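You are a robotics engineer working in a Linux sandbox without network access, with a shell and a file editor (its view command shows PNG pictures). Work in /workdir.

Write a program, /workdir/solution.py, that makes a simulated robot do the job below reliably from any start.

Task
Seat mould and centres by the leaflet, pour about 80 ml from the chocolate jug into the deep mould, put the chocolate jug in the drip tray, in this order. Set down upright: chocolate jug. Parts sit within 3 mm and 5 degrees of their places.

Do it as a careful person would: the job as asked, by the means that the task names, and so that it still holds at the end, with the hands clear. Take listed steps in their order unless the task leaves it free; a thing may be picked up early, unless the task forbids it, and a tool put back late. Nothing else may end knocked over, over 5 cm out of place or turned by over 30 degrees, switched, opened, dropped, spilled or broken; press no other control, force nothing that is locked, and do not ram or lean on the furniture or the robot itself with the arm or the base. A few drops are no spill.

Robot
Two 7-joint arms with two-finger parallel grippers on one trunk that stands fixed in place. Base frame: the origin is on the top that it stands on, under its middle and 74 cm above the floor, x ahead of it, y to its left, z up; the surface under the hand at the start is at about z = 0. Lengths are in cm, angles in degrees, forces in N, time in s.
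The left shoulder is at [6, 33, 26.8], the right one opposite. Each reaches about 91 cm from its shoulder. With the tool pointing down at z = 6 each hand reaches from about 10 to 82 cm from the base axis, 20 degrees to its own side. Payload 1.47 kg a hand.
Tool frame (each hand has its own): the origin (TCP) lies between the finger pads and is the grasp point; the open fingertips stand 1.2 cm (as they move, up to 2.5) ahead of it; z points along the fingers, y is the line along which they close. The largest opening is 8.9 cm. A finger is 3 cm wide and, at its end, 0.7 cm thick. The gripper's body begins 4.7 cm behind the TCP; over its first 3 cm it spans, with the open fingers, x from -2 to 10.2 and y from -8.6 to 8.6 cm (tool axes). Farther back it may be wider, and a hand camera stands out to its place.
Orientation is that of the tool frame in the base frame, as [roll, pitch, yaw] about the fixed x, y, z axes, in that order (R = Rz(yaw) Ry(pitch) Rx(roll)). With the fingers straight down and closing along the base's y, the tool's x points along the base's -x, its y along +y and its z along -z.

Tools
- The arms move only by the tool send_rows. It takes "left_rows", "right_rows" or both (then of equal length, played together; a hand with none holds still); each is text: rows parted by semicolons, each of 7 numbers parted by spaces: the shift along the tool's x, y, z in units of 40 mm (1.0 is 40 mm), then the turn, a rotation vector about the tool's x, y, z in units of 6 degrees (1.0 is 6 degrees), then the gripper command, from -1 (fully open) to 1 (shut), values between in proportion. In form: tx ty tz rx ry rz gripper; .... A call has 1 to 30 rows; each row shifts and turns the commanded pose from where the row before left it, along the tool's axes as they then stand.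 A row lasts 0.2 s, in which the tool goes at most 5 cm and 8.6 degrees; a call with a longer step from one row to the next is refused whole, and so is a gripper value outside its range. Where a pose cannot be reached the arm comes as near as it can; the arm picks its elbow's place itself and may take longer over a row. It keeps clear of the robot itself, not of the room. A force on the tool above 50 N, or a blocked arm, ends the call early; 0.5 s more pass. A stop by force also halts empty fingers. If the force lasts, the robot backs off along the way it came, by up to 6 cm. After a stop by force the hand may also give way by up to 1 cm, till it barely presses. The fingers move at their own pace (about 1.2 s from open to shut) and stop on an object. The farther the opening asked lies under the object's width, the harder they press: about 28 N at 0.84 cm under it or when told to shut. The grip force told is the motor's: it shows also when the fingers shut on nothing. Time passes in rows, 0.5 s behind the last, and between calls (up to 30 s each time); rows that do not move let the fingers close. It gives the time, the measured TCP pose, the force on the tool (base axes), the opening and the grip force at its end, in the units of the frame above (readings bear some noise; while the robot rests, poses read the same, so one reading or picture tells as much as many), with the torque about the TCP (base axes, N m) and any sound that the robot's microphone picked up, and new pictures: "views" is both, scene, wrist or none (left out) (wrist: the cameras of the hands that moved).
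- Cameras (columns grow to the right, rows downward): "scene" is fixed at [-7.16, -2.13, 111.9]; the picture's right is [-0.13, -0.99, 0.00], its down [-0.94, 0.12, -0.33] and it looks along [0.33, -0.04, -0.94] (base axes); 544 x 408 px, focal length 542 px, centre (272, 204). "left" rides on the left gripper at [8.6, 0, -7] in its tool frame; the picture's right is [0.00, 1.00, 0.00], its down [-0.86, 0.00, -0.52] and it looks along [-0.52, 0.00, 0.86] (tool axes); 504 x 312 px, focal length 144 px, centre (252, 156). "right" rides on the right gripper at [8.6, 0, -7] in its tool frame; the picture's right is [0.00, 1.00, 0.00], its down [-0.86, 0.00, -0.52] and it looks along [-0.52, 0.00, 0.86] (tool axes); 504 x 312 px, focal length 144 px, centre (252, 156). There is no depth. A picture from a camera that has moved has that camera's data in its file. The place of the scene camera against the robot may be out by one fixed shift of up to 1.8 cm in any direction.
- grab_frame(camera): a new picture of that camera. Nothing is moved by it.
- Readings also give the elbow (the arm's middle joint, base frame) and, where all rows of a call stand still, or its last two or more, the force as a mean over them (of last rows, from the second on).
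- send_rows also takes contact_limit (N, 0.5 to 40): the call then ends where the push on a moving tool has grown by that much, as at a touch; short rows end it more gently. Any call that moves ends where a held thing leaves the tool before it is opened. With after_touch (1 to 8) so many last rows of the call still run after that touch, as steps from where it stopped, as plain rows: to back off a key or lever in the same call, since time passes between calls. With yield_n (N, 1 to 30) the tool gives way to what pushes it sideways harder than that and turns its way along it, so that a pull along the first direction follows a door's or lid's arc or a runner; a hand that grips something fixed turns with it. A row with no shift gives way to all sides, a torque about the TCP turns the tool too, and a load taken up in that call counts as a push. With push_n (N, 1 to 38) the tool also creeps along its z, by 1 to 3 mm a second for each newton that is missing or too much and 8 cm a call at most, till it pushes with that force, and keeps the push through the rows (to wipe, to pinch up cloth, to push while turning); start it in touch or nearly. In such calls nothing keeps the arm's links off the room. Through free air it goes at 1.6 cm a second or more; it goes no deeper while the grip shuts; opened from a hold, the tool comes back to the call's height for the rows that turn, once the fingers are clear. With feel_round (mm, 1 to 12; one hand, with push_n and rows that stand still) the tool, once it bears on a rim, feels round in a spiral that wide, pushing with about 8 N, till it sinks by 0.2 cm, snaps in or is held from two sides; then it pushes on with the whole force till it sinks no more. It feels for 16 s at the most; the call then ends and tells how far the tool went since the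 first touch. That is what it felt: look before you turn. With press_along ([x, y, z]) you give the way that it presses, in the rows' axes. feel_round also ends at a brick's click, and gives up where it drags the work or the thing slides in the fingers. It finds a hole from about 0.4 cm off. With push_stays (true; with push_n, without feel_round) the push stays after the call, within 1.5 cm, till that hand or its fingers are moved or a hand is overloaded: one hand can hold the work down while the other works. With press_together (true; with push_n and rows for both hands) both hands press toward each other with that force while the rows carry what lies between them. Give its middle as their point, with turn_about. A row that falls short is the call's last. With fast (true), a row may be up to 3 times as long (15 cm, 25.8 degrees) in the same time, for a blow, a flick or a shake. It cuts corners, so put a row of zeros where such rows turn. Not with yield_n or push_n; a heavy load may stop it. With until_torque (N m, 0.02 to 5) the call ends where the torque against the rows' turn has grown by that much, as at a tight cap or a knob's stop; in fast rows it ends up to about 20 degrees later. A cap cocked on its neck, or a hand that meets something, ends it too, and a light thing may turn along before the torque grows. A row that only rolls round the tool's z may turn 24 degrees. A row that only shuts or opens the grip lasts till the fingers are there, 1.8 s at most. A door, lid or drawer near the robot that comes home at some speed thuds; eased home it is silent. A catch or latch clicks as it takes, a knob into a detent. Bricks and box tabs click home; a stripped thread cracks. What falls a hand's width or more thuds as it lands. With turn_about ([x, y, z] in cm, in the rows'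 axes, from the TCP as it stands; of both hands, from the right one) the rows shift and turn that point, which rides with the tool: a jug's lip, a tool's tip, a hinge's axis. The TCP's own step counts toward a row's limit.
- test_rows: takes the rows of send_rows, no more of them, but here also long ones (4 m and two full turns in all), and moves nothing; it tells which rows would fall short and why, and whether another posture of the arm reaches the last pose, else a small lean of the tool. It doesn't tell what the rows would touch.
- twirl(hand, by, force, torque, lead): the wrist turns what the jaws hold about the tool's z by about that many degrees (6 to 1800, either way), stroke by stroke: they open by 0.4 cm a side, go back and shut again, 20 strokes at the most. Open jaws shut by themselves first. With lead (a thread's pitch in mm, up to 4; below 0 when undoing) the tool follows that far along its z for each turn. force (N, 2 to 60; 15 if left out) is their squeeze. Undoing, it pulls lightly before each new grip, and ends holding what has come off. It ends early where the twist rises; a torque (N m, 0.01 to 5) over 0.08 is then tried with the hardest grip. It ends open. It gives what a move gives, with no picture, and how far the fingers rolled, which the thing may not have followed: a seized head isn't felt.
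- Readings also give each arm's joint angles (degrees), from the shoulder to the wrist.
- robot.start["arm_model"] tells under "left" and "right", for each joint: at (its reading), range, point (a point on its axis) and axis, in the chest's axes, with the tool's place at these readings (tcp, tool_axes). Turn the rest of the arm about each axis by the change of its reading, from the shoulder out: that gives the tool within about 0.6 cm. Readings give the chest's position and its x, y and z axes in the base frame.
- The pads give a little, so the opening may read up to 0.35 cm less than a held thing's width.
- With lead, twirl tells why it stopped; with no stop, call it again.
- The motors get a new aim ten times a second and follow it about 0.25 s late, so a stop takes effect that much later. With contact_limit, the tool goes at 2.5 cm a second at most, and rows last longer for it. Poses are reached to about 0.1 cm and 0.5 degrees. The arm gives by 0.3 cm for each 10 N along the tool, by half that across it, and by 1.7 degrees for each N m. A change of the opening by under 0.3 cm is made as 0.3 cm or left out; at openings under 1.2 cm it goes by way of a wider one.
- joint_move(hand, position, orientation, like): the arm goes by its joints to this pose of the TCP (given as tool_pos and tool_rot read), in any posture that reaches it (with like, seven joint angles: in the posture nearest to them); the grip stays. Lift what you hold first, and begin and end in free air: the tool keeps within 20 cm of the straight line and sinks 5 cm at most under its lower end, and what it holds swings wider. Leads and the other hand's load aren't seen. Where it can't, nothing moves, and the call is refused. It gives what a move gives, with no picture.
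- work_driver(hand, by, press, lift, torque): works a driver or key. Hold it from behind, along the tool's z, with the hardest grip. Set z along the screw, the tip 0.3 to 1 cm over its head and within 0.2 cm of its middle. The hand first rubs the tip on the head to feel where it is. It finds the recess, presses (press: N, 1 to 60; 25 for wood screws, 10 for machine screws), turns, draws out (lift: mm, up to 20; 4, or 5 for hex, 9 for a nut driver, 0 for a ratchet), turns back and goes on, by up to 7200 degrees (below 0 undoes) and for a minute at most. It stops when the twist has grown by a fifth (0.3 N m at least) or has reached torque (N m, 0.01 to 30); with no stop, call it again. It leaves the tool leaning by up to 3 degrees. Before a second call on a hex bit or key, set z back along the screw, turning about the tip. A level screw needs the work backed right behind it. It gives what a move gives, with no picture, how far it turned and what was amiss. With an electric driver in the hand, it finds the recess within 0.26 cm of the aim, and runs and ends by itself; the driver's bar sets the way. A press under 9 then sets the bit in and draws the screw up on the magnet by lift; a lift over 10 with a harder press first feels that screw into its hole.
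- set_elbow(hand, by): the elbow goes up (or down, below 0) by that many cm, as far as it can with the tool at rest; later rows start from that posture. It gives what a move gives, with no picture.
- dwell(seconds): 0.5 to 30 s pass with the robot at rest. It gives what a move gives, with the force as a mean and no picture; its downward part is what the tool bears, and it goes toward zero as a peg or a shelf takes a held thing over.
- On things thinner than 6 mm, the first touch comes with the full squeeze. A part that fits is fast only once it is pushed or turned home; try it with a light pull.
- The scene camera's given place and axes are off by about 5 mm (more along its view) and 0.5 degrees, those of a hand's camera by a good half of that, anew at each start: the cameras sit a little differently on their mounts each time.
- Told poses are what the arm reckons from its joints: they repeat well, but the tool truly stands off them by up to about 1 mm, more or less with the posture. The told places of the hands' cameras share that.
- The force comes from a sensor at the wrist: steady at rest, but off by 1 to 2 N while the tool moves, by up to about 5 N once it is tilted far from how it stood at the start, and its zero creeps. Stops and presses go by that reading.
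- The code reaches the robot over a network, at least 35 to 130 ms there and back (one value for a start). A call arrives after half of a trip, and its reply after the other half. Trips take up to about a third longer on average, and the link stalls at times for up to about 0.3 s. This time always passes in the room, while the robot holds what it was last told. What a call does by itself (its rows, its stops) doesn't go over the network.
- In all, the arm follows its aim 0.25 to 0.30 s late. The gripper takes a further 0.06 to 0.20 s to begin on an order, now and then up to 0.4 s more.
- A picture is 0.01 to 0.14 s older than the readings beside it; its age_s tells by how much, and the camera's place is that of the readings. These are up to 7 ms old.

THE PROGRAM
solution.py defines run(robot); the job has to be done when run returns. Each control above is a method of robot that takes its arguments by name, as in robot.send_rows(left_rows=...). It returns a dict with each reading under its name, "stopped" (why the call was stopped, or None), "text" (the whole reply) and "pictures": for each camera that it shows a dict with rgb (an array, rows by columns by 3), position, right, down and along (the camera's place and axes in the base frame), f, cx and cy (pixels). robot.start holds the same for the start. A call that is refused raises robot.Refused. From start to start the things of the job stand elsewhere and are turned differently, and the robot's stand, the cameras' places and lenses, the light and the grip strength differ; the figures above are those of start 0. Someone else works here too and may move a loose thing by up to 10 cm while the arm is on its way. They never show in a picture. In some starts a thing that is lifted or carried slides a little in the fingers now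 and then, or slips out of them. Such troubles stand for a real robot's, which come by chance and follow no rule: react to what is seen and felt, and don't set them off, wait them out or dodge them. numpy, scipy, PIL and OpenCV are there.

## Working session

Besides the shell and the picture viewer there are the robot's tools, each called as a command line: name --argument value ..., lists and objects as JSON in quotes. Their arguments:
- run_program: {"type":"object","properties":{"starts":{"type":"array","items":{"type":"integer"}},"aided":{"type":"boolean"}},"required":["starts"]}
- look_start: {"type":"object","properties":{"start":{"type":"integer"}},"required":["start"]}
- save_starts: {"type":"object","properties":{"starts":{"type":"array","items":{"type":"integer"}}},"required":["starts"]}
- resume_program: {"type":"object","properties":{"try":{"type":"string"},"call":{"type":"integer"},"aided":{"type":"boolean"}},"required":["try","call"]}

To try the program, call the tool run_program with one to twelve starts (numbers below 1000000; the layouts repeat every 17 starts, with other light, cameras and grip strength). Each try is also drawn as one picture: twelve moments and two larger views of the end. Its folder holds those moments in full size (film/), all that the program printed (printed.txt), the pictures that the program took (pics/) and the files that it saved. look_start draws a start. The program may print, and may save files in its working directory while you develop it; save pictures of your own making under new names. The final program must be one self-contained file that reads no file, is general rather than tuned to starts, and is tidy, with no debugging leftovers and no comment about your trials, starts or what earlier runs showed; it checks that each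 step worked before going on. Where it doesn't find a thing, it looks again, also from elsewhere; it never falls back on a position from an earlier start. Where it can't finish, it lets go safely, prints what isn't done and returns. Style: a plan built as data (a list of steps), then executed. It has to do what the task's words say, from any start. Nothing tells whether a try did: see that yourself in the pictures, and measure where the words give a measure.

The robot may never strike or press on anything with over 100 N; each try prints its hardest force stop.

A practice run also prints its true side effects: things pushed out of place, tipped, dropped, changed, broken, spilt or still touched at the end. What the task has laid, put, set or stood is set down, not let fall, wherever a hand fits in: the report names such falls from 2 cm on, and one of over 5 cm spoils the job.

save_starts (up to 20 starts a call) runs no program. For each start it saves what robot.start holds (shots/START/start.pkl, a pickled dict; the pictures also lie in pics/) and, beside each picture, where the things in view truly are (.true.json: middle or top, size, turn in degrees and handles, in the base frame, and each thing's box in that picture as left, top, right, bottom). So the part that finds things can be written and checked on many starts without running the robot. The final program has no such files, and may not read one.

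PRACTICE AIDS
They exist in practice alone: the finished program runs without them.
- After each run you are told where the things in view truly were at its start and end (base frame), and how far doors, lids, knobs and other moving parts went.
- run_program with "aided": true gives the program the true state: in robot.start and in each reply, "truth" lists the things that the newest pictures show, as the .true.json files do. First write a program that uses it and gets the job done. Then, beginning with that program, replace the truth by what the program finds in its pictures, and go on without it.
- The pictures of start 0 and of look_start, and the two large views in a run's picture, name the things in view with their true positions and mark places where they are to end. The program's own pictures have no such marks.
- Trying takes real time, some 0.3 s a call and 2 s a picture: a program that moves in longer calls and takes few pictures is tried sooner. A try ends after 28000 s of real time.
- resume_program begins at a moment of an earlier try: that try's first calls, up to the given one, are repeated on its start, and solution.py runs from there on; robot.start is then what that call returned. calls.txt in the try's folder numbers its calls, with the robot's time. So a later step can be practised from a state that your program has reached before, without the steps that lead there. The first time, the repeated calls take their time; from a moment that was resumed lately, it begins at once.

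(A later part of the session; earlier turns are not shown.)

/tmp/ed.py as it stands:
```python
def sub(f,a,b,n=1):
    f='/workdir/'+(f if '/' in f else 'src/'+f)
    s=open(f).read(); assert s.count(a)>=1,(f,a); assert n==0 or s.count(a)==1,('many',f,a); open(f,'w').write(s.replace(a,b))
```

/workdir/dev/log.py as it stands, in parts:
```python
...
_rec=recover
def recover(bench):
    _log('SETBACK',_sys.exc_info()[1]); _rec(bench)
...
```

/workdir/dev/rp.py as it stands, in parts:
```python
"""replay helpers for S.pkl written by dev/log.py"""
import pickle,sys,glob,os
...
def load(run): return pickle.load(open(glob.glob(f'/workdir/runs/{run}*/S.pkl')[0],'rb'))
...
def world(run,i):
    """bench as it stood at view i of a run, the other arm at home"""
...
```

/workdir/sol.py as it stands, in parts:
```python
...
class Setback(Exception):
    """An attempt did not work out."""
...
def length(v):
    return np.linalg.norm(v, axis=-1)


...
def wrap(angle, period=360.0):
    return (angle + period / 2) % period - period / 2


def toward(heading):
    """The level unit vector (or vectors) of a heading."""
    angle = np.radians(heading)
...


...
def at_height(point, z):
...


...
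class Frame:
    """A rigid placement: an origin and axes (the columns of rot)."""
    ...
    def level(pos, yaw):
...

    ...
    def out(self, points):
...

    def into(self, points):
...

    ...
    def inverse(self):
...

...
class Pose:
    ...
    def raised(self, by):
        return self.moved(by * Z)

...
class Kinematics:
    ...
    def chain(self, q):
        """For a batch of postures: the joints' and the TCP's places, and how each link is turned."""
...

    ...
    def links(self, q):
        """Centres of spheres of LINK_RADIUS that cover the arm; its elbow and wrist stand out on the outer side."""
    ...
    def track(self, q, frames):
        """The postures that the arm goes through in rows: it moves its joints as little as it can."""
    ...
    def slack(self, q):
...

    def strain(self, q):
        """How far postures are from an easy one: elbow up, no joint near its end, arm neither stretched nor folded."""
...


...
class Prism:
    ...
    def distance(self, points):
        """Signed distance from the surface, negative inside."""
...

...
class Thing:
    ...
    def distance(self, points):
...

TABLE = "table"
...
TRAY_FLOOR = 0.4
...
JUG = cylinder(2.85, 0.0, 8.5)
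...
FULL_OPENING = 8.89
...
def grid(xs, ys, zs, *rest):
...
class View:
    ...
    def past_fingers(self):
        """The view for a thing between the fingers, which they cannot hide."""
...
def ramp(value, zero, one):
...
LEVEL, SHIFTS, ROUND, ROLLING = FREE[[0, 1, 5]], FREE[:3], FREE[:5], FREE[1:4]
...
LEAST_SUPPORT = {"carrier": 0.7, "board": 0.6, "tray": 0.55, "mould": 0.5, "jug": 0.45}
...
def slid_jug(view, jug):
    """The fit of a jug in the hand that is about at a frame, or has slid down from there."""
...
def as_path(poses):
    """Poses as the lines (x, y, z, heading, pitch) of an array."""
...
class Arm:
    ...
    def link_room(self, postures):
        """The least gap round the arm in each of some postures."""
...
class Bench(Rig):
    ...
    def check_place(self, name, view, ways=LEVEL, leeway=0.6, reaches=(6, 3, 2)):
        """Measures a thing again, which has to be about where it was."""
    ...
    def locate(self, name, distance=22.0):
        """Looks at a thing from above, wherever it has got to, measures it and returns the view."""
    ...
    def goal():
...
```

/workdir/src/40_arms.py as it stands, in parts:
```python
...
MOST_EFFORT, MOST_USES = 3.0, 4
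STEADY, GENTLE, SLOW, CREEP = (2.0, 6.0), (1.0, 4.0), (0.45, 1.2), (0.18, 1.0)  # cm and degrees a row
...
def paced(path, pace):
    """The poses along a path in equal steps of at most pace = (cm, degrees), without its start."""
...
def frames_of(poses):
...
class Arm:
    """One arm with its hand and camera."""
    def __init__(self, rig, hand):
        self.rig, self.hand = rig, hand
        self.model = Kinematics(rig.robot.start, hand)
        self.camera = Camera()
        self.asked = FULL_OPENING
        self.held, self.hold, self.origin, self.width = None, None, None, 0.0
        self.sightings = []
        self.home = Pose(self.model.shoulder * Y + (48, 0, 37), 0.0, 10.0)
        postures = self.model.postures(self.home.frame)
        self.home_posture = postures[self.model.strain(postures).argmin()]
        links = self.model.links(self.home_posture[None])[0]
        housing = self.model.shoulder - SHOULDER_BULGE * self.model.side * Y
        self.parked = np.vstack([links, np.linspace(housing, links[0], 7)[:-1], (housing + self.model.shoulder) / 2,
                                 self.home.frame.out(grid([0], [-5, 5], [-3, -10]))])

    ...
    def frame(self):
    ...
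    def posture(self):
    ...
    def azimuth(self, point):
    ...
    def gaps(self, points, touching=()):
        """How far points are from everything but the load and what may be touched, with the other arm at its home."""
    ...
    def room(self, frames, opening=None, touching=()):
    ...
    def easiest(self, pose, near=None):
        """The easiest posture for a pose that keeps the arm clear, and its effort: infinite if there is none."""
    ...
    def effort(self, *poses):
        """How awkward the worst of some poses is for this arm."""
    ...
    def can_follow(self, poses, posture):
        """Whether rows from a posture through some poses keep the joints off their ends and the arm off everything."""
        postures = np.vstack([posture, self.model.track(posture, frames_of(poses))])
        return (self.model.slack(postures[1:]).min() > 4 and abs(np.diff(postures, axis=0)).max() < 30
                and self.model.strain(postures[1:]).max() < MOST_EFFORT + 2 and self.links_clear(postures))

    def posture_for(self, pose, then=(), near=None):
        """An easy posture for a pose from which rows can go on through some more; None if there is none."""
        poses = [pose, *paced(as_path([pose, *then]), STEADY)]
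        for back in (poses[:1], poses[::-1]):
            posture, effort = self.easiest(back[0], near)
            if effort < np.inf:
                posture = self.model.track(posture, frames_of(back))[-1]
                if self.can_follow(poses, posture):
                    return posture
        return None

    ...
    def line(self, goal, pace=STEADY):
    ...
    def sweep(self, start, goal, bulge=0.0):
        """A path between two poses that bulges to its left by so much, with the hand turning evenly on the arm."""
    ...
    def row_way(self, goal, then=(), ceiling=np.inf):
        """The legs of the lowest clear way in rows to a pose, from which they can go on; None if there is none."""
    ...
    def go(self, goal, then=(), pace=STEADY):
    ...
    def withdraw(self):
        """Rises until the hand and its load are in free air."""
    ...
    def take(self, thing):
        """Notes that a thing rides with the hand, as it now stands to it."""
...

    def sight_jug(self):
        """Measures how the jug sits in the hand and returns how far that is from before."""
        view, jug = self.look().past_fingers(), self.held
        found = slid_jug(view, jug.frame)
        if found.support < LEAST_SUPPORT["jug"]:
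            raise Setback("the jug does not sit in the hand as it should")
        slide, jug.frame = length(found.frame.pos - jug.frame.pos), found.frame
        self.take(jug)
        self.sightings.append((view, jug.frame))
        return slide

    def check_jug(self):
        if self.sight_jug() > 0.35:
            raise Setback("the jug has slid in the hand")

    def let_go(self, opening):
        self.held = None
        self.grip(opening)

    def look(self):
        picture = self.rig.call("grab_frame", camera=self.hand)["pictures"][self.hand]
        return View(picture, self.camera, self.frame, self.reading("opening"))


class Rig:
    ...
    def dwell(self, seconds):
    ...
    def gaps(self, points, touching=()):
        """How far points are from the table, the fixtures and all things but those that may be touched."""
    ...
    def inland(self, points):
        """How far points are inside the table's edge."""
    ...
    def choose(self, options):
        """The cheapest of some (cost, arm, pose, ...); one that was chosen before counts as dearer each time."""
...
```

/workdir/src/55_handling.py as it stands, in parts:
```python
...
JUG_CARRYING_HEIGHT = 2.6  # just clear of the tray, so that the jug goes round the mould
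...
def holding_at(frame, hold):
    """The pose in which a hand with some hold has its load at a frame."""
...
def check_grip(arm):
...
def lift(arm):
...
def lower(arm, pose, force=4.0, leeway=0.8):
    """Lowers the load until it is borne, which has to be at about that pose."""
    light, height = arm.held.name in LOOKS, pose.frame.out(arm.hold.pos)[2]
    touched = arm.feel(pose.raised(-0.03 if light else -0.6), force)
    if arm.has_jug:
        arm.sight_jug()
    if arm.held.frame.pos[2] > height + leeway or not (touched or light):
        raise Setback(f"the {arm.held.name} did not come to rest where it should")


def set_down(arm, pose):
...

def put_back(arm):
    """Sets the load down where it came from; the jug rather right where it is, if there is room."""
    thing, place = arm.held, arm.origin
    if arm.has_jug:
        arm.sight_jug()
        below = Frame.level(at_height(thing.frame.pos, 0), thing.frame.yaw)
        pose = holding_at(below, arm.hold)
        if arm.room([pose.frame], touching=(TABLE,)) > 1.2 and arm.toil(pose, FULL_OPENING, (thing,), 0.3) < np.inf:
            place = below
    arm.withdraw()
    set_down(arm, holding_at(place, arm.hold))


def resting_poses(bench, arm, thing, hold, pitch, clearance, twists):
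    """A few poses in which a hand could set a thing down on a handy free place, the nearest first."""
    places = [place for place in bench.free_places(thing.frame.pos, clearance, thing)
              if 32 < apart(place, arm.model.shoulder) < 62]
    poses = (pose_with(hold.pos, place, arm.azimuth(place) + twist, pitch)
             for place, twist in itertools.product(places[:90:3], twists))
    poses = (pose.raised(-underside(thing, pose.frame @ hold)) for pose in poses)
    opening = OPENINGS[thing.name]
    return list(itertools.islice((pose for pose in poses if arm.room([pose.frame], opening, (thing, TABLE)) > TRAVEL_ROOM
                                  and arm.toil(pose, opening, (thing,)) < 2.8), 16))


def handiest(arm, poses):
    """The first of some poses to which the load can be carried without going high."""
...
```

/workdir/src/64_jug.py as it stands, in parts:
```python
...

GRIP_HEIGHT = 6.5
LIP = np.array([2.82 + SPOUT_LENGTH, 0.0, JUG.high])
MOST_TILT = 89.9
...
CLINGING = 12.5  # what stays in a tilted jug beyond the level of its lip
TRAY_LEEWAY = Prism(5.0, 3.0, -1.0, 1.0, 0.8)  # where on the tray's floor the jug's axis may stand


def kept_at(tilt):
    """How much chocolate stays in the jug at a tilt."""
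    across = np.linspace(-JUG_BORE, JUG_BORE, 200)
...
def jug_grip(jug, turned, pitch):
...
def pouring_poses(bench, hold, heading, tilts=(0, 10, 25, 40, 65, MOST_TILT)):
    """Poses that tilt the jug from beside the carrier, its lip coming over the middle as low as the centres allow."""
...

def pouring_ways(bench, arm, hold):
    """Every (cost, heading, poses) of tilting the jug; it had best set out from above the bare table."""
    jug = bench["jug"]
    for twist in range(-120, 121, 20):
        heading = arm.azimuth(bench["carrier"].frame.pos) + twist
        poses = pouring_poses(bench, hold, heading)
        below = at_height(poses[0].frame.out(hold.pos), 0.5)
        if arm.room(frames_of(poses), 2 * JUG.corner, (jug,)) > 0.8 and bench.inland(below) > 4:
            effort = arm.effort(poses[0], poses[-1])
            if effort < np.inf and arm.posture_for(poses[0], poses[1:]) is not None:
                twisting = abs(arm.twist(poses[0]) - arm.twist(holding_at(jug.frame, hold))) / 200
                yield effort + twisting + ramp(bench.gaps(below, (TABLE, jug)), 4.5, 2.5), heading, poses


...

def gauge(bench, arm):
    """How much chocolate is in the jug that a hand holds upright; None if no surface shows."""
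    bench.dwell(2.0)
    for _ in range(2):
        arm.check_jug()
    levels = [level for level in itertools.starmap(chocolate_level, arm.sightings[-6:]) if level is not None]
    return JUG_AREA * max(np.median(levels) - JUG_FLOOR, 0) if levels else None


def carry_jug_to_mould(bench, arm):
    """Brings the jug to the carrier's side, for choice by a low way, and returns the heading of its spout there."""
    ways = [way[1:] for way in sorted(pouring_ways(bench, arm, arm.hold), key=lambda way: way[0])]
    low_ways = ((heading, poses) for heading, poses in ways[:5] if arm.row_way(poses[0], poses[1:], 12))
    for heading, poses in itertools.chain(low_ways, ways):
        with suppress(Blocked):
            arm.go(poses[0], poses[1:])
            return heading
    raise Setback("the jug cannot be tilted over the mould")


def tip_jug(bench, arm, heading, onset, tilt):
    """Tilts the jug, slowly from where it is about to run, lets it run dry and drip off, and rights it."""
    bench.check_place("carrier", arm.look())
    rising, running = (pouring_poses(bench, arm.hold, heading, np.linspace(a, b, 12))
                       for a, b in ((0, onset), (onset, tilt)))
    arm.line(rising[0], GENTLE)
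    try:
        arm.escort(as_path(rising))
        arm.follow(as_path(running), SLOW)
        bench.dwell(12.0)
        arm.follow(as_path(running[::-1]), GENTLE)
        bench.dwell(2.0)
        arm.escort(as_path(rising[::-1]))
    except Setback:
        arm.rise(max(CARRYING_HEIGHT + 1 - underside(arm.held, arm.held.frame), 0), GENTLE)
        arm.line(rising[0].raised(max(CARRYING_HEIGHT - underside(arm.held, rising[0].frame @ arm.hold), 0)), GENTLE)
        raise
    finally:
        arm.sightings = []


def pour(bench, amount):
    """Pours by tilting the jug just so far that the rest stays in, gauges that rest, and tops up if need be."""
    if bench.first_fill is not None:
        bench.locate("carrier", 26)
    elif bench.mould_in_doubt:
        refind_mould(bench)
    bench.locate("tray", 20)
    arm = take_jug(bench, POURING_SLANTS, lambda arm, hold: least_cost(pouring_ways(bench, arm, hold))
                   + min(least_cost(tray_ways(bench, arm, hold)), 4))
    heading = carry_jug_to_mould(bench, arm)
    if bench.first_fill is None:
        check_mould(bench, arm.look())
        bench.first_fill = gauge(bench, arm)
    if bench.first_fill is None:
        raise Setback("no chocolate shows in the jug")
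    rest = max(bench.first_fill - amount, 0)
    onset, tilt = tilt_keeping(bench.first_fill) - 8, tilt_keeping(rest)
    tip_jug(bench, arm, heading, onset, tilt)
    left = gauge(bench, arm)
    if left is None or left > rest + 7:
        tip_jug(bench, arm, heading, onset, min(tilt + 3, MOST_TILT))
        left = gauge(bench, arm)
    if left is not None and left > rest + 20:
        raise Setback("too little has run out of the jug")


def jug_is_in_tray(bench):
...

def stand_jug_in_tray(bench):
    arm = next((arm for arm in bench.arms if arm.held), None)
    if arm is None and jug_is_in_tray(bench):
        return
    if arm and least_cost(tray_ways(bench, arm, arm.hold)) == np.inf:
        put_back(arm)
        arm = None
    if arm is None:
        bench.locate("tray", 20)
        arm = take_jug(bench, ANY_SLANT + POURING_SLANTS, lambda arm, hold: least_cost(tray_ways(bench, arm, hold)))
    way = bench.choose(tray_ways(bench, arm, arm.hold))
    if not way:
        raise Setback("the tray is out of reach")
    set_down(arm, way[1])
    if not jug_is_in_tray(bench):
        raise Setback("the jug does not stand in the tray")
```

```bash
cd /workdir && ./py - <<'E'
from ed import sub
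f='40_arms.py'
s=open('src/'+f).read()
a=s.index('    def sight_jug'); b=s.index('    def let_go')
s=s[:a]+'''    def sight_jug(self):
        """Measures where the jug in the hand is."""
        view = self.look().past_fingers()
        found = slid_jug(view, self.held.frame)
        if found.support < LEAST_SUPPORT["jug"]:
            raise Setback("the jug does not sit in the hand as it should")
        self.sightings.append((view, found.frame))
        return found.frame

    def measure_jug(self):
        self.held.frame = self.sight_jug()
        self.take(self.held)

    def check_jug(self):
        """Looks whether the jug has slid; if it seems so, once more with the arm at rest."""
        for _ in range(2):
            if length(self.sight_jug().pos - self.held.frame.pos) < 0.22:
                return
            self.rig.dwell(1.0)
        self.measure_jug()
        raise Setback("the jug has slid in the hand")

'''+s[b:]
open('src/'+f,'w').write(s)
sub(f,'abs(np.diff(postures, axis=0)).max() < 30','abs(np.diff(postures, axis=0)).max() < 15')
sub(f,'''        self.parked = np.vstack([links, np.linspace(housing, links[0], 7)[:-1], (housing + self.model.shoulder) / 2,
''','''        column = self.model.shoulder * (1, 1, 0) + grid([0.0, 1.2], [-1.2, 1.2], range(4, 27, 4))
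        self.parked = np.vstack([links, np.linspace(housing, links[0], 7)[:-1], column,
                                 (housing + self.model.shoulder) / 2,
''')

f='55_handling.py'
sub(f,'''    if arm.has_jug:
        arm.sight_jug()
    if arm.held.frame''','''    if arm.has_jug:
        arm.measure_jug()
    if arm.held.frame''')
s=open('src/'+f).read()
a=s.index('def put_back'); b=s.index('def resting_poses'); c=s.index('def recover')
s=s[:a]+s[b:c]+'''def put_back(bench, arm):
    """Sets the load down where it came from; the jug rather right where it is, or else on a free place near by."""
    thing, poses = arm.held, []
    if arm.has_jug:
        arm.measure_jug()
        below = holding_at(Frame.level(at_height(thing.frame.pos, 0), thing.frame.yaw), arm.hold)
        if arm.room([below.frame], touching=(TABLE,)) > 1.2 and arm.toil(below, FULL_OPENING, (thing,), 0.3) < np.inf:
            poses.append(below)
        poses += resting_poses(bench, arm, thing, arm.hold, below.pitch, 7.5, (arm.twist(below), 0))
    arm.withdraw()
    set_down(arm, handiest(arm, [*poses, holding_at(arm.origin, arm.hold)]))


'''+s[c:].replace('put_back(arm)','put_back(bench, arm)')
open('src/'+f,'w').write(s)

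f='64_jug.py'
s=open('src/'+f).read()
a=s.index('def pouring_ways'); b=s.index('def gauge')
s=s[:a]+'''def cheapest_first(bench, arm, hold, ways):
    """Sorts the (cost, poses) that can be done, counting how far the wrist has to turn to get there."""
    twist = arm.twist(holding_at(bench["jug"].frame, hold))
    ways = ((cost + abs(arm.twist(poses[0]) - twist) / 200, poses) for cost, poses in ways if cost < np.inf)
    return sorted(ways, key=lambda way: way[0])


def tray_ways(bench, arm, hold):
    """The (cost, poses) of standing the jug in the tray."""
    tray, ways = bench["tray"].frame, []
    outward = arm.azimuth(tray.pos)
    for twist, short in itertools.product(range(-150, 151, 30), (0, 1.0, 1.8, 2.5, 3.2)):
        heading = outward + twist
        axis = tray.pos + 0.9 * toward(heading) - short * toward(outward)
        if TRAY_LEEWAY.distance(tray.into(axis)) < 0:
            pose = holding_at(Frame.level(at_height(axis, TRAY_FLOOR), heading), hold)
            ways.append((arm.toil(pose, FULL_OPENING, (bench["jug"],), 0.5) + short / 2,
                         [pose.raised(JUG_CARRYING_HEIGHT - TRAY_FLOOR), pose]))
    return cheapest_first(bench, arm, hold, ways)


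def pouring_ways(bench, arm, hold):
    """The (cost, poses) of tilting the jug, which had best begin above the bare table and go on to the tray."""
    jug, ways = bench["jug"], []
    later = min([4.0] + [cost for cost, _ in tray_ways(bench, arm, hold)])
    for twist in range(-120, 121, 20):
        poses = pouring_poses(bench, hold, arm.azimuth(bench["carrier"].frame.pos) + twist)
        below = at_height(poses[0].frame.out(hold.pos), 0.5)
        if (arm.room(frames_of(poses), 2 * JUG.corner, (jug,)) > 0.8 and bench.inland(below) > 4
                and arm.posture_for(poses[0], poses[1:]) is not None):
            crowding = ramp(bench.gaps(below, (TABLE, jug)), 4.5, 2.5)
            ways.append((arm.effort(poses[0], poses[-1]) + crowding + later, poses))
    return cheapest_first(bench, arm, hold, ways)


def plain_way(arm, grip, ways):
    """The cheapest of some (cost, poses) to which rows lead straight on from a grip, with the poses on the way."""
    for cost, poses in ways[:10]:
        lifted = replace(grip, pos=at_height(grip.pos, poses[0].pos[2]))
        onward = [lifted, *paced(arm.sweep(lifted, poses[0]), STEADY), *poses[1:]]
        if arm.posture_for(grip, onward) is not None:
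            return cost, onward
    return ROUNDABOUT + min((cost for cost, _ in ways), default=np.inf), []


def grip_jug(bench, arm, grip, turned, onward=()):
    """Grips the jug round its body, looking before and after, and lifts it."""
    jug = bench["jug"]
    arm.grip(FULL_OPENING)
    arm.go(grip.raised(7), [grip, *onward])
    for _ in range(2):
        bench.check_place("jug", arm.look(), SHIFTS, 1.0)
        if arm.feel(jug_grip(jug.frame, turned, grip.pitch), 3.0, 0.5):
            raise Setback("a finger met something by the jug")
    arm.grip(0.0)
    arm.take(jug)
    check_grip(arm)
    arm.measure_jug()
    lift(arm)


def jug_grips(bench, slants):
    """Every (cost, arm, grip, turned) by which the jug can be gripped at one of some (turned, pitch)."""
    for arm, (turned, pitch) in itertools.product(bench.arms, slants):
        grip = jug_grip(bench["jug"].frame, turned, pitch)
        toil = arm.toil(grip, FULL_OPENING, (), 0.3) + arm.effort(grip.raised(7)) / 4
        if toil < np.inf:
            yield toil, arm, grip, turned


def turn_jug(bench):
    """Stands the jug on a free place with its handle toward the arm, if it can."""
    jug = bench["jug"]
    ways = list(jug_grips(bench, ANY_SLANT))
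    for arm, grip, turned in filter(None, (bench.choose(ways) for _ in ways)):
        hold = grip.frame.inverse() @ jug.frame
        goals = resting_poses(bench, arm, jug, hold, grip.pitch, 7.5, turned + np.array([0, 30, -30]))
        if goals:
            grip_jug(bench, arm, grip, turned)
            set_down(arm, handiest(arm, goals))
            return


def take_jug(bench, slants, ways):
    """Picks the jug up so that it has a plain way on, of ways(bench, arm, hold); turns it first if there is none."""
    for dearest in (ROUNDABOUT, ROUNDABOUT, np.inf):
        bench.locate("jug", 16)
        options = []
        for toil, arm, grip, turned in jug_grips(bench, slants):
            cost, onward = plain_way(arm, grip, ways(bench, arm, grip.frame.inverse() @ bench["jug"].frame))
            options.append((toil + cost + abs(grip.pitch - 50) / 25, arm, grip, turned, onward))
        option = bench.choose(option for option in options if option[0] < dearest)
        if option:
            grip_jug(bench, *option)
            return option[0]
        turn_jug(bench)
    raise Setback("there is no fit grip on the jug")


def carry_jug(bench, arm, ways):
    """Brings the jug to the first pose of one of some (cost, poses), for choice by a low way; returns those poses."""
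    low_ways = (way for ceiling in (12, 16) for way in ways[:12] if arm.row_way(way[1][0], way[1][1:], ceiling))
    for _, poses in itertools.islice(itertools.chain(low_ways, ways), 8):
        with suppress(Blocked):
            arm.go(poses[0], poses[1:])
            return poses
    raise Setback("there is no way on for the jug")


'''+s[b:]
a=s.index('def carry_jug_to_mould'); b=s.index('def tip_jug')
s=s[:a]+s[b:]
a=s.index('    arm = take_jug(bench, POURING_SLANTS'); b=s.index('    if bench.first_fill is None:\n        check_mould')
s=s[:a]+'''    arm = take_jug(bench, POURING_SLANTS, pouring_ways)
    carry_jug(bench, arm, pouring_ways(bench, arm, arm.hold))
    heading = arm.held.frame.yaw
'''+s[b:]
a=s.index('def stand_jug_in_tray')
s=s[:a]+'''def stand_jug_in_tray(bench):
    arm = next((arm for arm in bench.arms if arm.held), None)
    if arm and plain_way(arm, arm.pose, tray_ways(bench, arm, arm.hold))[0] > ROUNDABOUT:
        put_back(bench, arm)
    if not (arm and arm.held):
        if jug_is_in_tray(bench):
            return
        bench.locate("tray", 20)
        arm = take_jug(bench, ANY_SLANT + POURING_SLANTS, tray_ways)
    set_down(arm, carry_jug(bench, arm, tray_ways(bench, arm, arm.hold))[-1])
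    if not jug_is_in_tray(bench):
        raise Setback("the jug does not stand in the tray")
'''
s=s.replace('''may stand
''','''may stand
ANY_SLANT = tuple(itertools.product((0, 180, 30, -30, 150, 210), (0, 20, 35)))  # turn and pitch of grips
POURING_SLANTS = ((0, 35), (0, 45), (0, 55))
ROUNDABOUT = 20.0  # the cost of a way on which the jug would have to swing high
''')
open('src/'+f,'w').write(s)
s=open('dev/log.py').read()
open('dev/log.py','w').write(s)
E
./build.sh && cat > dev/jugplan.py <<'E'
"""kinematic dry run of the jug part from the logged state before the pour"""
from rp import *
import time,re,sol
def dry(run,verbose=False):
    last=-1
    for l in open(glob.glob(f'/workdir/runs/{run}*')[0]+'/log.txt'):
        m=re.search(r'look (\d+)',l)
        if m: last=int(m[1])
        if 'oriented' in l: break
    b,a,s=world(run,last); r=b.robot; r.quiet=not verbose
    S=load(run); j=[t for t in S[last+1]['things'] if t[0]=='jug'][0]; b['jug'].frame=Frame(j[1],j[2])
    ev=[]; top=[0,0]
    oc=b.call
    def call(control,**k):
        o=oc(control,**k)
        for a in b.arms:
            if a.has_jug:
                top[0]=max(top[0],a.held.frame.pos[2]); top[1]+=control=='joint_move'
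        return o
    b.call=call
    b.locate=lambda n,d=22:None; b.check_place=lambda *a,**k:None; b.measure=lambda *a,**k:True
    Arm.look=lambda s:None; Arm.sight_jug=lambda s:s.held.frame; Arm.is_gripping=lambda s:True
    def feel(s,goal,limit,creep=1.8):
        s.line(goal.raised(0.6) if s.held else goal); return bool(s.held)
    Arm.feel=feel
    sol.check_mould=lambda *a:None; g=iter([97,15,15,15]); sol.gauge=lambda *a:next(g)
    gj=KEEP['grip_jug']
    def grip_jug(bench,arm,grip,turned,onward=()):
        gj(bench,arm,grip,turned,onward); ev.append(f"grip {arm.hand[0]} t{turned} p{grip.pitch} {'plain' if onward else '-'} q{arm.posture.round().astype(int).tolist()}")
    sol.grip_jug=grip_jug
    t=time.time(); j=b['jug'].frame
    try:
        pour(b,80); ev.append(f"poured h{wrap(b['jug'].frame.yaw):.0f} top{top[0]:.0f} j{top[1]}"); top[:]=0,0
        stand_jug_in_tray(b); ev.append(f"tray top{top[0]:.0f} j{top[1]}")
    except Setback as e: ev.append('SETBACK '+str(e))
    print(run,f'{time.time()-t:.0f}s',j.pos[:2].round(),round(j.yaw),' | '.join(ev),flush=True)
KEEP={'grip_jug':sol.grip_jug}
if __name__=='__main__':
    for run in sys.argv[1:]: dry(run,len(sys.argv)==2)
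E
(./py dev/jugplan.py 029_start207 029_start208 029_start209 029_start210 029_start211 029_start212 029_start213 029_start214 > /tmp/a.txt 2>&1 &  ./py dev/jugplan.py 036_start204 036_start205 036_start206 036_start215 036_start216 036_start217 036_start218 036_start219 036_start220 > /tmp/b.txt 2>&1; wait; cat /tmp/a.txt /tmp/b.txt)
```

```text
029_start207 9s [ 24. -26.] -40 grip l t-30 p20 - q[75, 27, -2, 112, -1, 21, 4] | grip l t0 p45 plain q[90, 27, -14, 110, 151, 2, -143] | poured h-156 top7 j0 | tray top4 j0
029_start208 6s [ 24. -22.] -38 grip l t0 p35 plain q[95, 22, -23, 124, -58, 14, 92] | poured h20 top9 j0 | tray top4 j0
029_start209 4s [67. -1.] 87 grip r t0 p45 plain q[-6, 50, 34, 86, 29, 38, -95] | poured h103 top7 j0 | tray top4 j0
029_start210 12s [ 24. -29.] -25 grip l t-30 p0 - q[75, 43, -2, 78, 1, 59, 19] | grip r t0 p35 plain q[75, 40, -23, 98, -28, 21, 70] | poured h151 top9 j0 | tray top4 j0
029_start211 5s [ 31. -25.] -98 grip l t0 p35 plain q[34, 33, 33, 115, 26, 10, -64] | poured h-132 top9 j0 | tray top4 j0
029_start212 9s [71. -8.] -73 grip l t0 p35 plain q[17, 56, 17, 68, 21, 35, -64] | poured h-97 top9 j0 | grip r t210 p35 plain q[-1, 45, 56, 114, -10, 22, -59] | tray top5 j0
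029_start213 7s [ 26. -21.] -180 grip l t0 p45 plain q[40, 51, 24, 75, 20, 82, -127] | poured h-152 top7 j0 | tray top4 j0
029_start214 20s [ 23. -16.] 91 grip l t0 p35 plain q[89, 51, -24, 68, 7, 97, 158] | poured h74 top9 j0 | grip l t210 p20 plain q[69, 5, -2, 145, 18, 11, -26] | tray top3 j0
036_start204 8s [ 27. -26.] 52 grip l t210 p0 - q[70, 39, 0, 85, 0, 56, -27] | grip l t0 p45 plain q[87, 29, -13, 108, 148, 1, -140] | poured h-170 top7 j0 | tray top4 j0
036_start205 10s [ 36. -26.] 52 grip l t210 p0 - q[47, 49, 24, 72, -20, 63, -25] | grip r t0 p35 plain q[80, 25, -20, 113, -32, 55, 123] | poured h-72 top9 j0 | tray top4 j0
036_start206 10s [ 23. -17.] 0 grip l t-30 p0 - q[73, 21, -2, 113, 1, 46, 41] | grip l t0 p45 plain q[104, 20, -30, 124, 154, 7, -144] | poured h-132 top7 j0 | tray top4 j0
036_start215 5s [ 24. -18.] -69 grip l t0 p45 plain q[111, 22, -36, 124, 151, 8, -137] | poured h-144 top7 j0 | tray top4 j0
036_start216 8s [ 25. -15.] 41 grip l t210 p0 - q[68, 19, 1, 117, -1, 44, -40] | SETBACK the left arm finds no clear way to [ 24. -15.  13.]
036_start217 8s [ 19. -15.] 36 grip l t210 p0 - q[74, 15, 1, 122, 0, 43, -39] | SETBACK the left arm finds no clear way to [ 18. -15.  14.]
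036_start218 6s [ 24. -25.] -134 grip l t0 p45 plain q[34, 35, 32, 108, 46, 37, -111] | poured h-160 top7 j0 | tray top4 j0
036_start219 4s [ 32. -27.] -73 grip l t0 p45 plain q[54, 34, 12, 120, -7, -18, -5] | poured h-168 top7 j0 | tray top4 j0
036_start220 7s [ 21. -25.] -121 grip l t0 p35 plain q[48, 27, 25, 116, 45, 23, -92] | poured h-119 top9 j0 | tray top4 j0
```

```bash
cd /workdir && ./py - <<'E'
from ed import sub
f='64_jug.py'
sub(f,'''        if arm.posture_for(grip, onward) is not None:
            return cost, onward
''','''        posture = arm.posture_for(grip.raised(JUG_HOVER), [grip, *onward])
        if posture is not None and arm.model.strain(posture) < MOST_EFFORT:
            return cost, onward
''')
sub(f,'grip.raised(7)','grip.raised(JUG_HOVER)',0)
sub(f,'GRIP_HEIGHT = 6.5\n','GRIP_HEIGHT, JUG_HOVER = 6.5, 7.0\n')
sub(f,'abs(grip.pitch - 50) / 25','abs(grip.pitch - 45) / 30')
sub('40_arms.py','''        for back in (poses[:1], poses[::-1]):
            posture, effort = self.easiest(back[0], near)
''','''        for hint, back in itertools.product([None] if near is None else [near, None], (poses[:1], poses[::-1])):
            posture, effort = self.easiest(back[0], hint)
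''')
E
./build.sh; cat > /tmp/jp.sh <<'E'
cd /workdir; ./py dev/jugplan.py 029_start207 029_start208 029_start209 029_start210 029_start211 029_start212 029_start213 029_start214 > /tmp/a.txt 2>&1 &  ./py dev/jugplan.py 036_start204 036_start205 036_start206 036_start215 036_start216 036_start217 036_start218 036_start219 036_start220 > /tmp/b.txt 2>&1; wait; cat /tmp/a.txt /tmp/b.txt
E
bash /tmp/jp.sh
```

```text
029_start207 12s [ 24. -26.] -40 grip l t-30 p20 - q[75, 27, -2, 112, -1, 21, 4] | grip l t0 p35 plain q[88, 25, -8, 121, 65, -2, -56] | poured h-136 top9 j0 | tray top4 j0
029_start208 8s [ 24. -22.] -38 grip l t0 p35 plain q[95, 22, -23, 124, -58, 14, 92] | poured h20 top9 j0 | tray top4 j0
029_start209 4s [67. -1.] 87 grip r t0 p45 plain q[-6, 50, 34, 86, 29, 38, -95] | poured h103 top7 j0 | tray top4 j0
029_start210 14s [ 24. -29.] -25 grip l t-30 p0 - q[75, 43, -2, 78, 1, 59, 19] | grip r t0 p35 plain q[75, 40, -23, 98, -28, 21, 70] | poured h151 top9 j0 | tray top4 j0
029_start211 6s [ 31. -25.] -98 grip l t0 p35 plain q[34, 33, 33, 115, 26, 10, -64] | poured h-132 top9 j0 | tray top4 j0
029_start212 9s [71. -8.] -73 grip l t0 p35 plain q[17, 56, 17, 68, 21, 35, -64] | poured h-97 top9 j0 | grip r t210 p35 plain q[-1, 45, 56, 114, -10, 22, -59] | tray top5 j0
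029_start213 7s [ 26. -21.] -180 grip l t0 p45 plain q[40, 51, 24, 75, 20, 82, -127] | poured h-152 top7 j0 | tray top4 j0
029_start214 7s [ 23. -16.] 91 grip l t0 p35 plain q[89, 51, -24, 68, 7, 97, 158] | poured h74 top9 j0 | tray top4 j0
036_start204 8s [ 27. -26.] 52 grip l t210 p0 - q[70, 39, 0, 85, 0, 56, -27] | grip l t0 p35 plain q[80, 26, -4, 122, 51, -4, -44] | poured h-170 top9 j0 | tray top4 j0
036_start205 11s [ 36. -26.] 52 grip l t210 p0 - q[47, 49, 24, 72, -20, 63, -25] | grip r t0 p35 plain q[80, 25, -20, 113, -32, 55, 123] | poured h-72 top9 j0 | tray top4 j0
036_start206 11s [ 23. -17.] 0 grip l t-30 p0 - q[73, 21, -2, 113, 1, 46, 41] | grip l t0 p35 plain q[26, 23, 36, 128, -98, 5, 82] | poured h-132 top9 j0 | tray top4 j0
036_start215 24s [ 24. -18.] -69 grip l t0 p0 - q[70, 24, 0, 110, 0, 47, 1] | grip l t30 p0 - q[71, 23, -1, 110, 0, 46, 30] | grip l t0 p35 - q[71, 16, 0, 141, 0, -12, 0] | poured h-124 top17 j0 | tray top9 j0
036_start216 10s [ 25. -15.] 41 grip l t210 p0 - q[68, 19, 1, 117, -1, 44, -40] | grip r t0 p35 plain q[36, -9, 29, 153, -23, 63, 149] | poured h-66 top9 j0 | tray top4 j0
036_start217 9s [ 19. -15.] 36 grip l t210 p0 - q[74, 15, 1, 122, 0, 43, -39] | grip r t0 p35 plain q[78, -10, -5, 154, -19, 68, 162] | poured h-10 top9 j0 | tray top4 j0
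036_start218 6s [ 24. -25.] -134 grip l t0 p35 plain q[47, 31, 20, 107, 39, 37, -101] | poured h-140 top9 j0 | tray top4 j0
036_start219 5s [ 32. -27.] -73 grip l t0 p45 plain q[54, 34, 12, 120, -7, -18, -5] | poured h-168 top7 j0 | tray top4 j0
036_start220 8s [ 21. -25.] -121 grip l t0 p35 plain q[48, 27, 25, 116, 45, 23, -92] | poured h-119 top9 j0 | tray top4 j0
```

```bash
cd /workdir && sed -n "/STEP pour/,/gauge/p" runs/036_start215/log.txt | grep "joint\|send_" | cut -c1-150 | tail -14; ./py - <<'E'
from rp import *
import re
def steps(run):
    for l in open(glob.glob(f'/workdir/runs/{run}*')[0]+'/log.txt'):
        m=re.search(r'look (\d+)',l)
        if m: last=int(m[1])
        if 'oriented' in l: break
    b,a,s=world(run,last); j=[t for t in load(run)[last+1]['things'] if t[0]=='jug'][0]; b['jug'].frame=Frame(j[1],j[2])
    for toil,arm,grip,turned in jug_grips(b,POURING_SLANTS+((0,25),)):
        hold=grip.frame.inverse()@b['jug'].frame
        for cost,poses in pouring_ways(b,arm,hold)[:4]:
            lifted=replace(grip,pos=at_height(grip.pos,poses[0].pos[2]))
            P=paced(as_path([grip,lifted,*paced(arm.sweep(lifted,poses[0]),STEADY),*poses[1:]]),STEADY)
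            q,e=arm.easiest(grip); Q=np.vstack([q,arm.model.track(q,frames_of(P))]); d=abs(np.diff(Q,axis=0)).max(1)
            print(arm.hand,grip.pitch,f'toil {toil:.1f} cost {cost:.1f} h{wrap(poses[0].heading):.0f} step {d.max():.0f} at',Q[d.argmax()].round(),f'strain {arm.model.strain(Q).max():.1f} slack {arm.model.slack(Q).min():.0f} room {arm.link_room(Q).min():.1f}',Q[-1].round())
steps('036_start215')
E
```

```text
 570.1   #354 send_ l [ 24.12 -18.25  10.66] h-69 p35 q o5.55 g20.2 F[0.2, 0.1, -2.6]   play<escort<travel
 572.7   #356 send_ l [ 21.23 -15.45  10.66] h-77 p35 q o5.55 g20.1 F[0.2, -0.1, -2.5]   play<escort<travel
 576.1   #358 send_ l [ 18.32 -12.89  10.68] h-85 p35 q o5.55 g19.9 F[0.3, 0.0, -2.5]   play<escort<travel
 578.7   #360 send_ l [15.7  -9.94 10.62] h-94 p35 q o5.55 g20.1 F[0.2, -0.2, -2.7]   play<escort<travel
 581.3   #362 send_ l [13.12 -6.92 10.69] h-104 p35 q o5.55 g19.7 F[0.1, -0.2, -2.4]   play<escort<travel
 583.9   #364 send_ l [11.3  -3.36 10.58] h-113 p35 q o5.55 g19.6 F[0.1, -0.2, -2.6]   play<escort<travel
 586.7   #366 send_ l [10.65  0.5  10.73] h-123 p35 q o5.55 g19.8 F[0.1, 0.2, -2.6]   play<escort<travel
 589.7   #368 send_ l [11.5   3.38 10.61] h-129 p35 q o5.55 g19.8 F[0.1, -0.1, -2.5]   play<escort<travel
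 593.0   #370 send_ l [14.52  7.11 10.71] h-131 p35 q o5.55 g19.4 F[-0.3, -0.1, -2.5]   play<escort<travel
 595.6   #372 send_ l [17.68  9.55 10.65] h-131 p35 q o5.55 g19.7 F[0.1, -0.1, -2.4]   play<escort<travel
 598.2   #374 send_ l [21.02 11.56 10.69] h-128 p35 q o5.55 g20.2 F[0.2, -0.2, -2.6]   play<escort<travel
 600.8   #376 send_ l [24.52 13.43 10.68] h-126 p35 q o5.55 g19.5 F[0.4, -0.2, -2.6]   play<escort<travel
 603.4   #378 send_ l [28.07 15.13 10.63] h-124 p35 q o5.55 g19.7 F[0.2, -0.3, -2.5]   play<escort<travel
 604.9   #380 send_ l [28.93 15.66 10.66] h-123 p35 q o5.55 g20.3 F[0.2, -0.4, -2.4]   play<escort<travel
left 35 toil 0.0 cost 2.3 h-124 step 25 at [ 55.  12.  13. 143.  -5. -10.  -1.] strain 3.3 slack 21 room -4.1 [-41. -31. 122. 129. -13.  75. -41.]
left 35 toil 0.0 cost 3.0 h-144 step 27 at [ 52.  13.  16. 143.  -6. -10.  -1.] strain 3.1 slack 29 room -1.0 [-30. -22. 118. 139. -29.  65. -39.]
left 45 toil 0.1 cost 2.6 h-144 step 17 at [ 51.  16.   6. 148. -28. -30.   8.] strain 120.1 slack -40 room -1.9 [  96.   36.   -8.  116. -215.  -62.  152.]
left 45 toil 0.1 cost 2.7 h-124 step 16 at [  43.    5.   -6.  134. -159.  -42.   77.] strain 56.6 slack -32 room 1.0 [  86.   42.   -3.  105. -207.  -72.  157.]
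left 25 toil 0.0 cost 2.0 h-124 step 15 at [ 57.   8.  12. 140.  14.   7. -21.] strain 1.1 slack 19 room 3.2 [ 39.  35.  52. 118. -47. 110.  -6.]
left 25 toil 0.0 cost 3.4 h-144 step 16 at [ 54.   9.  15. 139.  16.   8. -26.] strain 1.5 slack 26 room 0.7 [ 35.  30.  60. 131. -58. 104. -13.]
right 45 toil 2.4 cost 4.9 h148 step 13 at [  48.  -34.  -12.  177. -115.   19.  124.] strain 3876.3 slack -74 room -1.1 [ 233.  -57. -130.  105. -249.  -92.  169.]
right 45 toil 2.4 cost 5.0 h168 step 13 at [  50.  -29.  -11.  173. -121.   18.  130.] strain 14446.1 slack -89 room -3.0 [ 226.  -57. -121.  120. -264.  -93.  165.]
right 45 toil 2.4 cost 5.4 h108 step 22 at [ 147.  -16.  -98.  135. -178.  -33.  117.] strain 1638.3 slack -66 room -4.4 [ 241.  -61. -148.   79. -220.  -95.  176.]
```

```bash
cd /workdir && ls && wc -l src/*.py
```

```text
__pycache__
build.sh
dev
pics
py
runs
shots
sol.py
solution.py
src
start0
    27 src/00_head.py
   236 src/10_geometry.py
   126 src/20_things.py
    86 src/30_views.py
   224 src/32_finding.py
   213 src/34_fitting.py
   519 src/40_arms.py
   266 src/50_bench.py
   103 src/55_handling.py
    74 src/60_mould.py
   195 src/62_centres.py
   225 src/64_jug.py
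    59 src/90_plan.py
  2353 total
```

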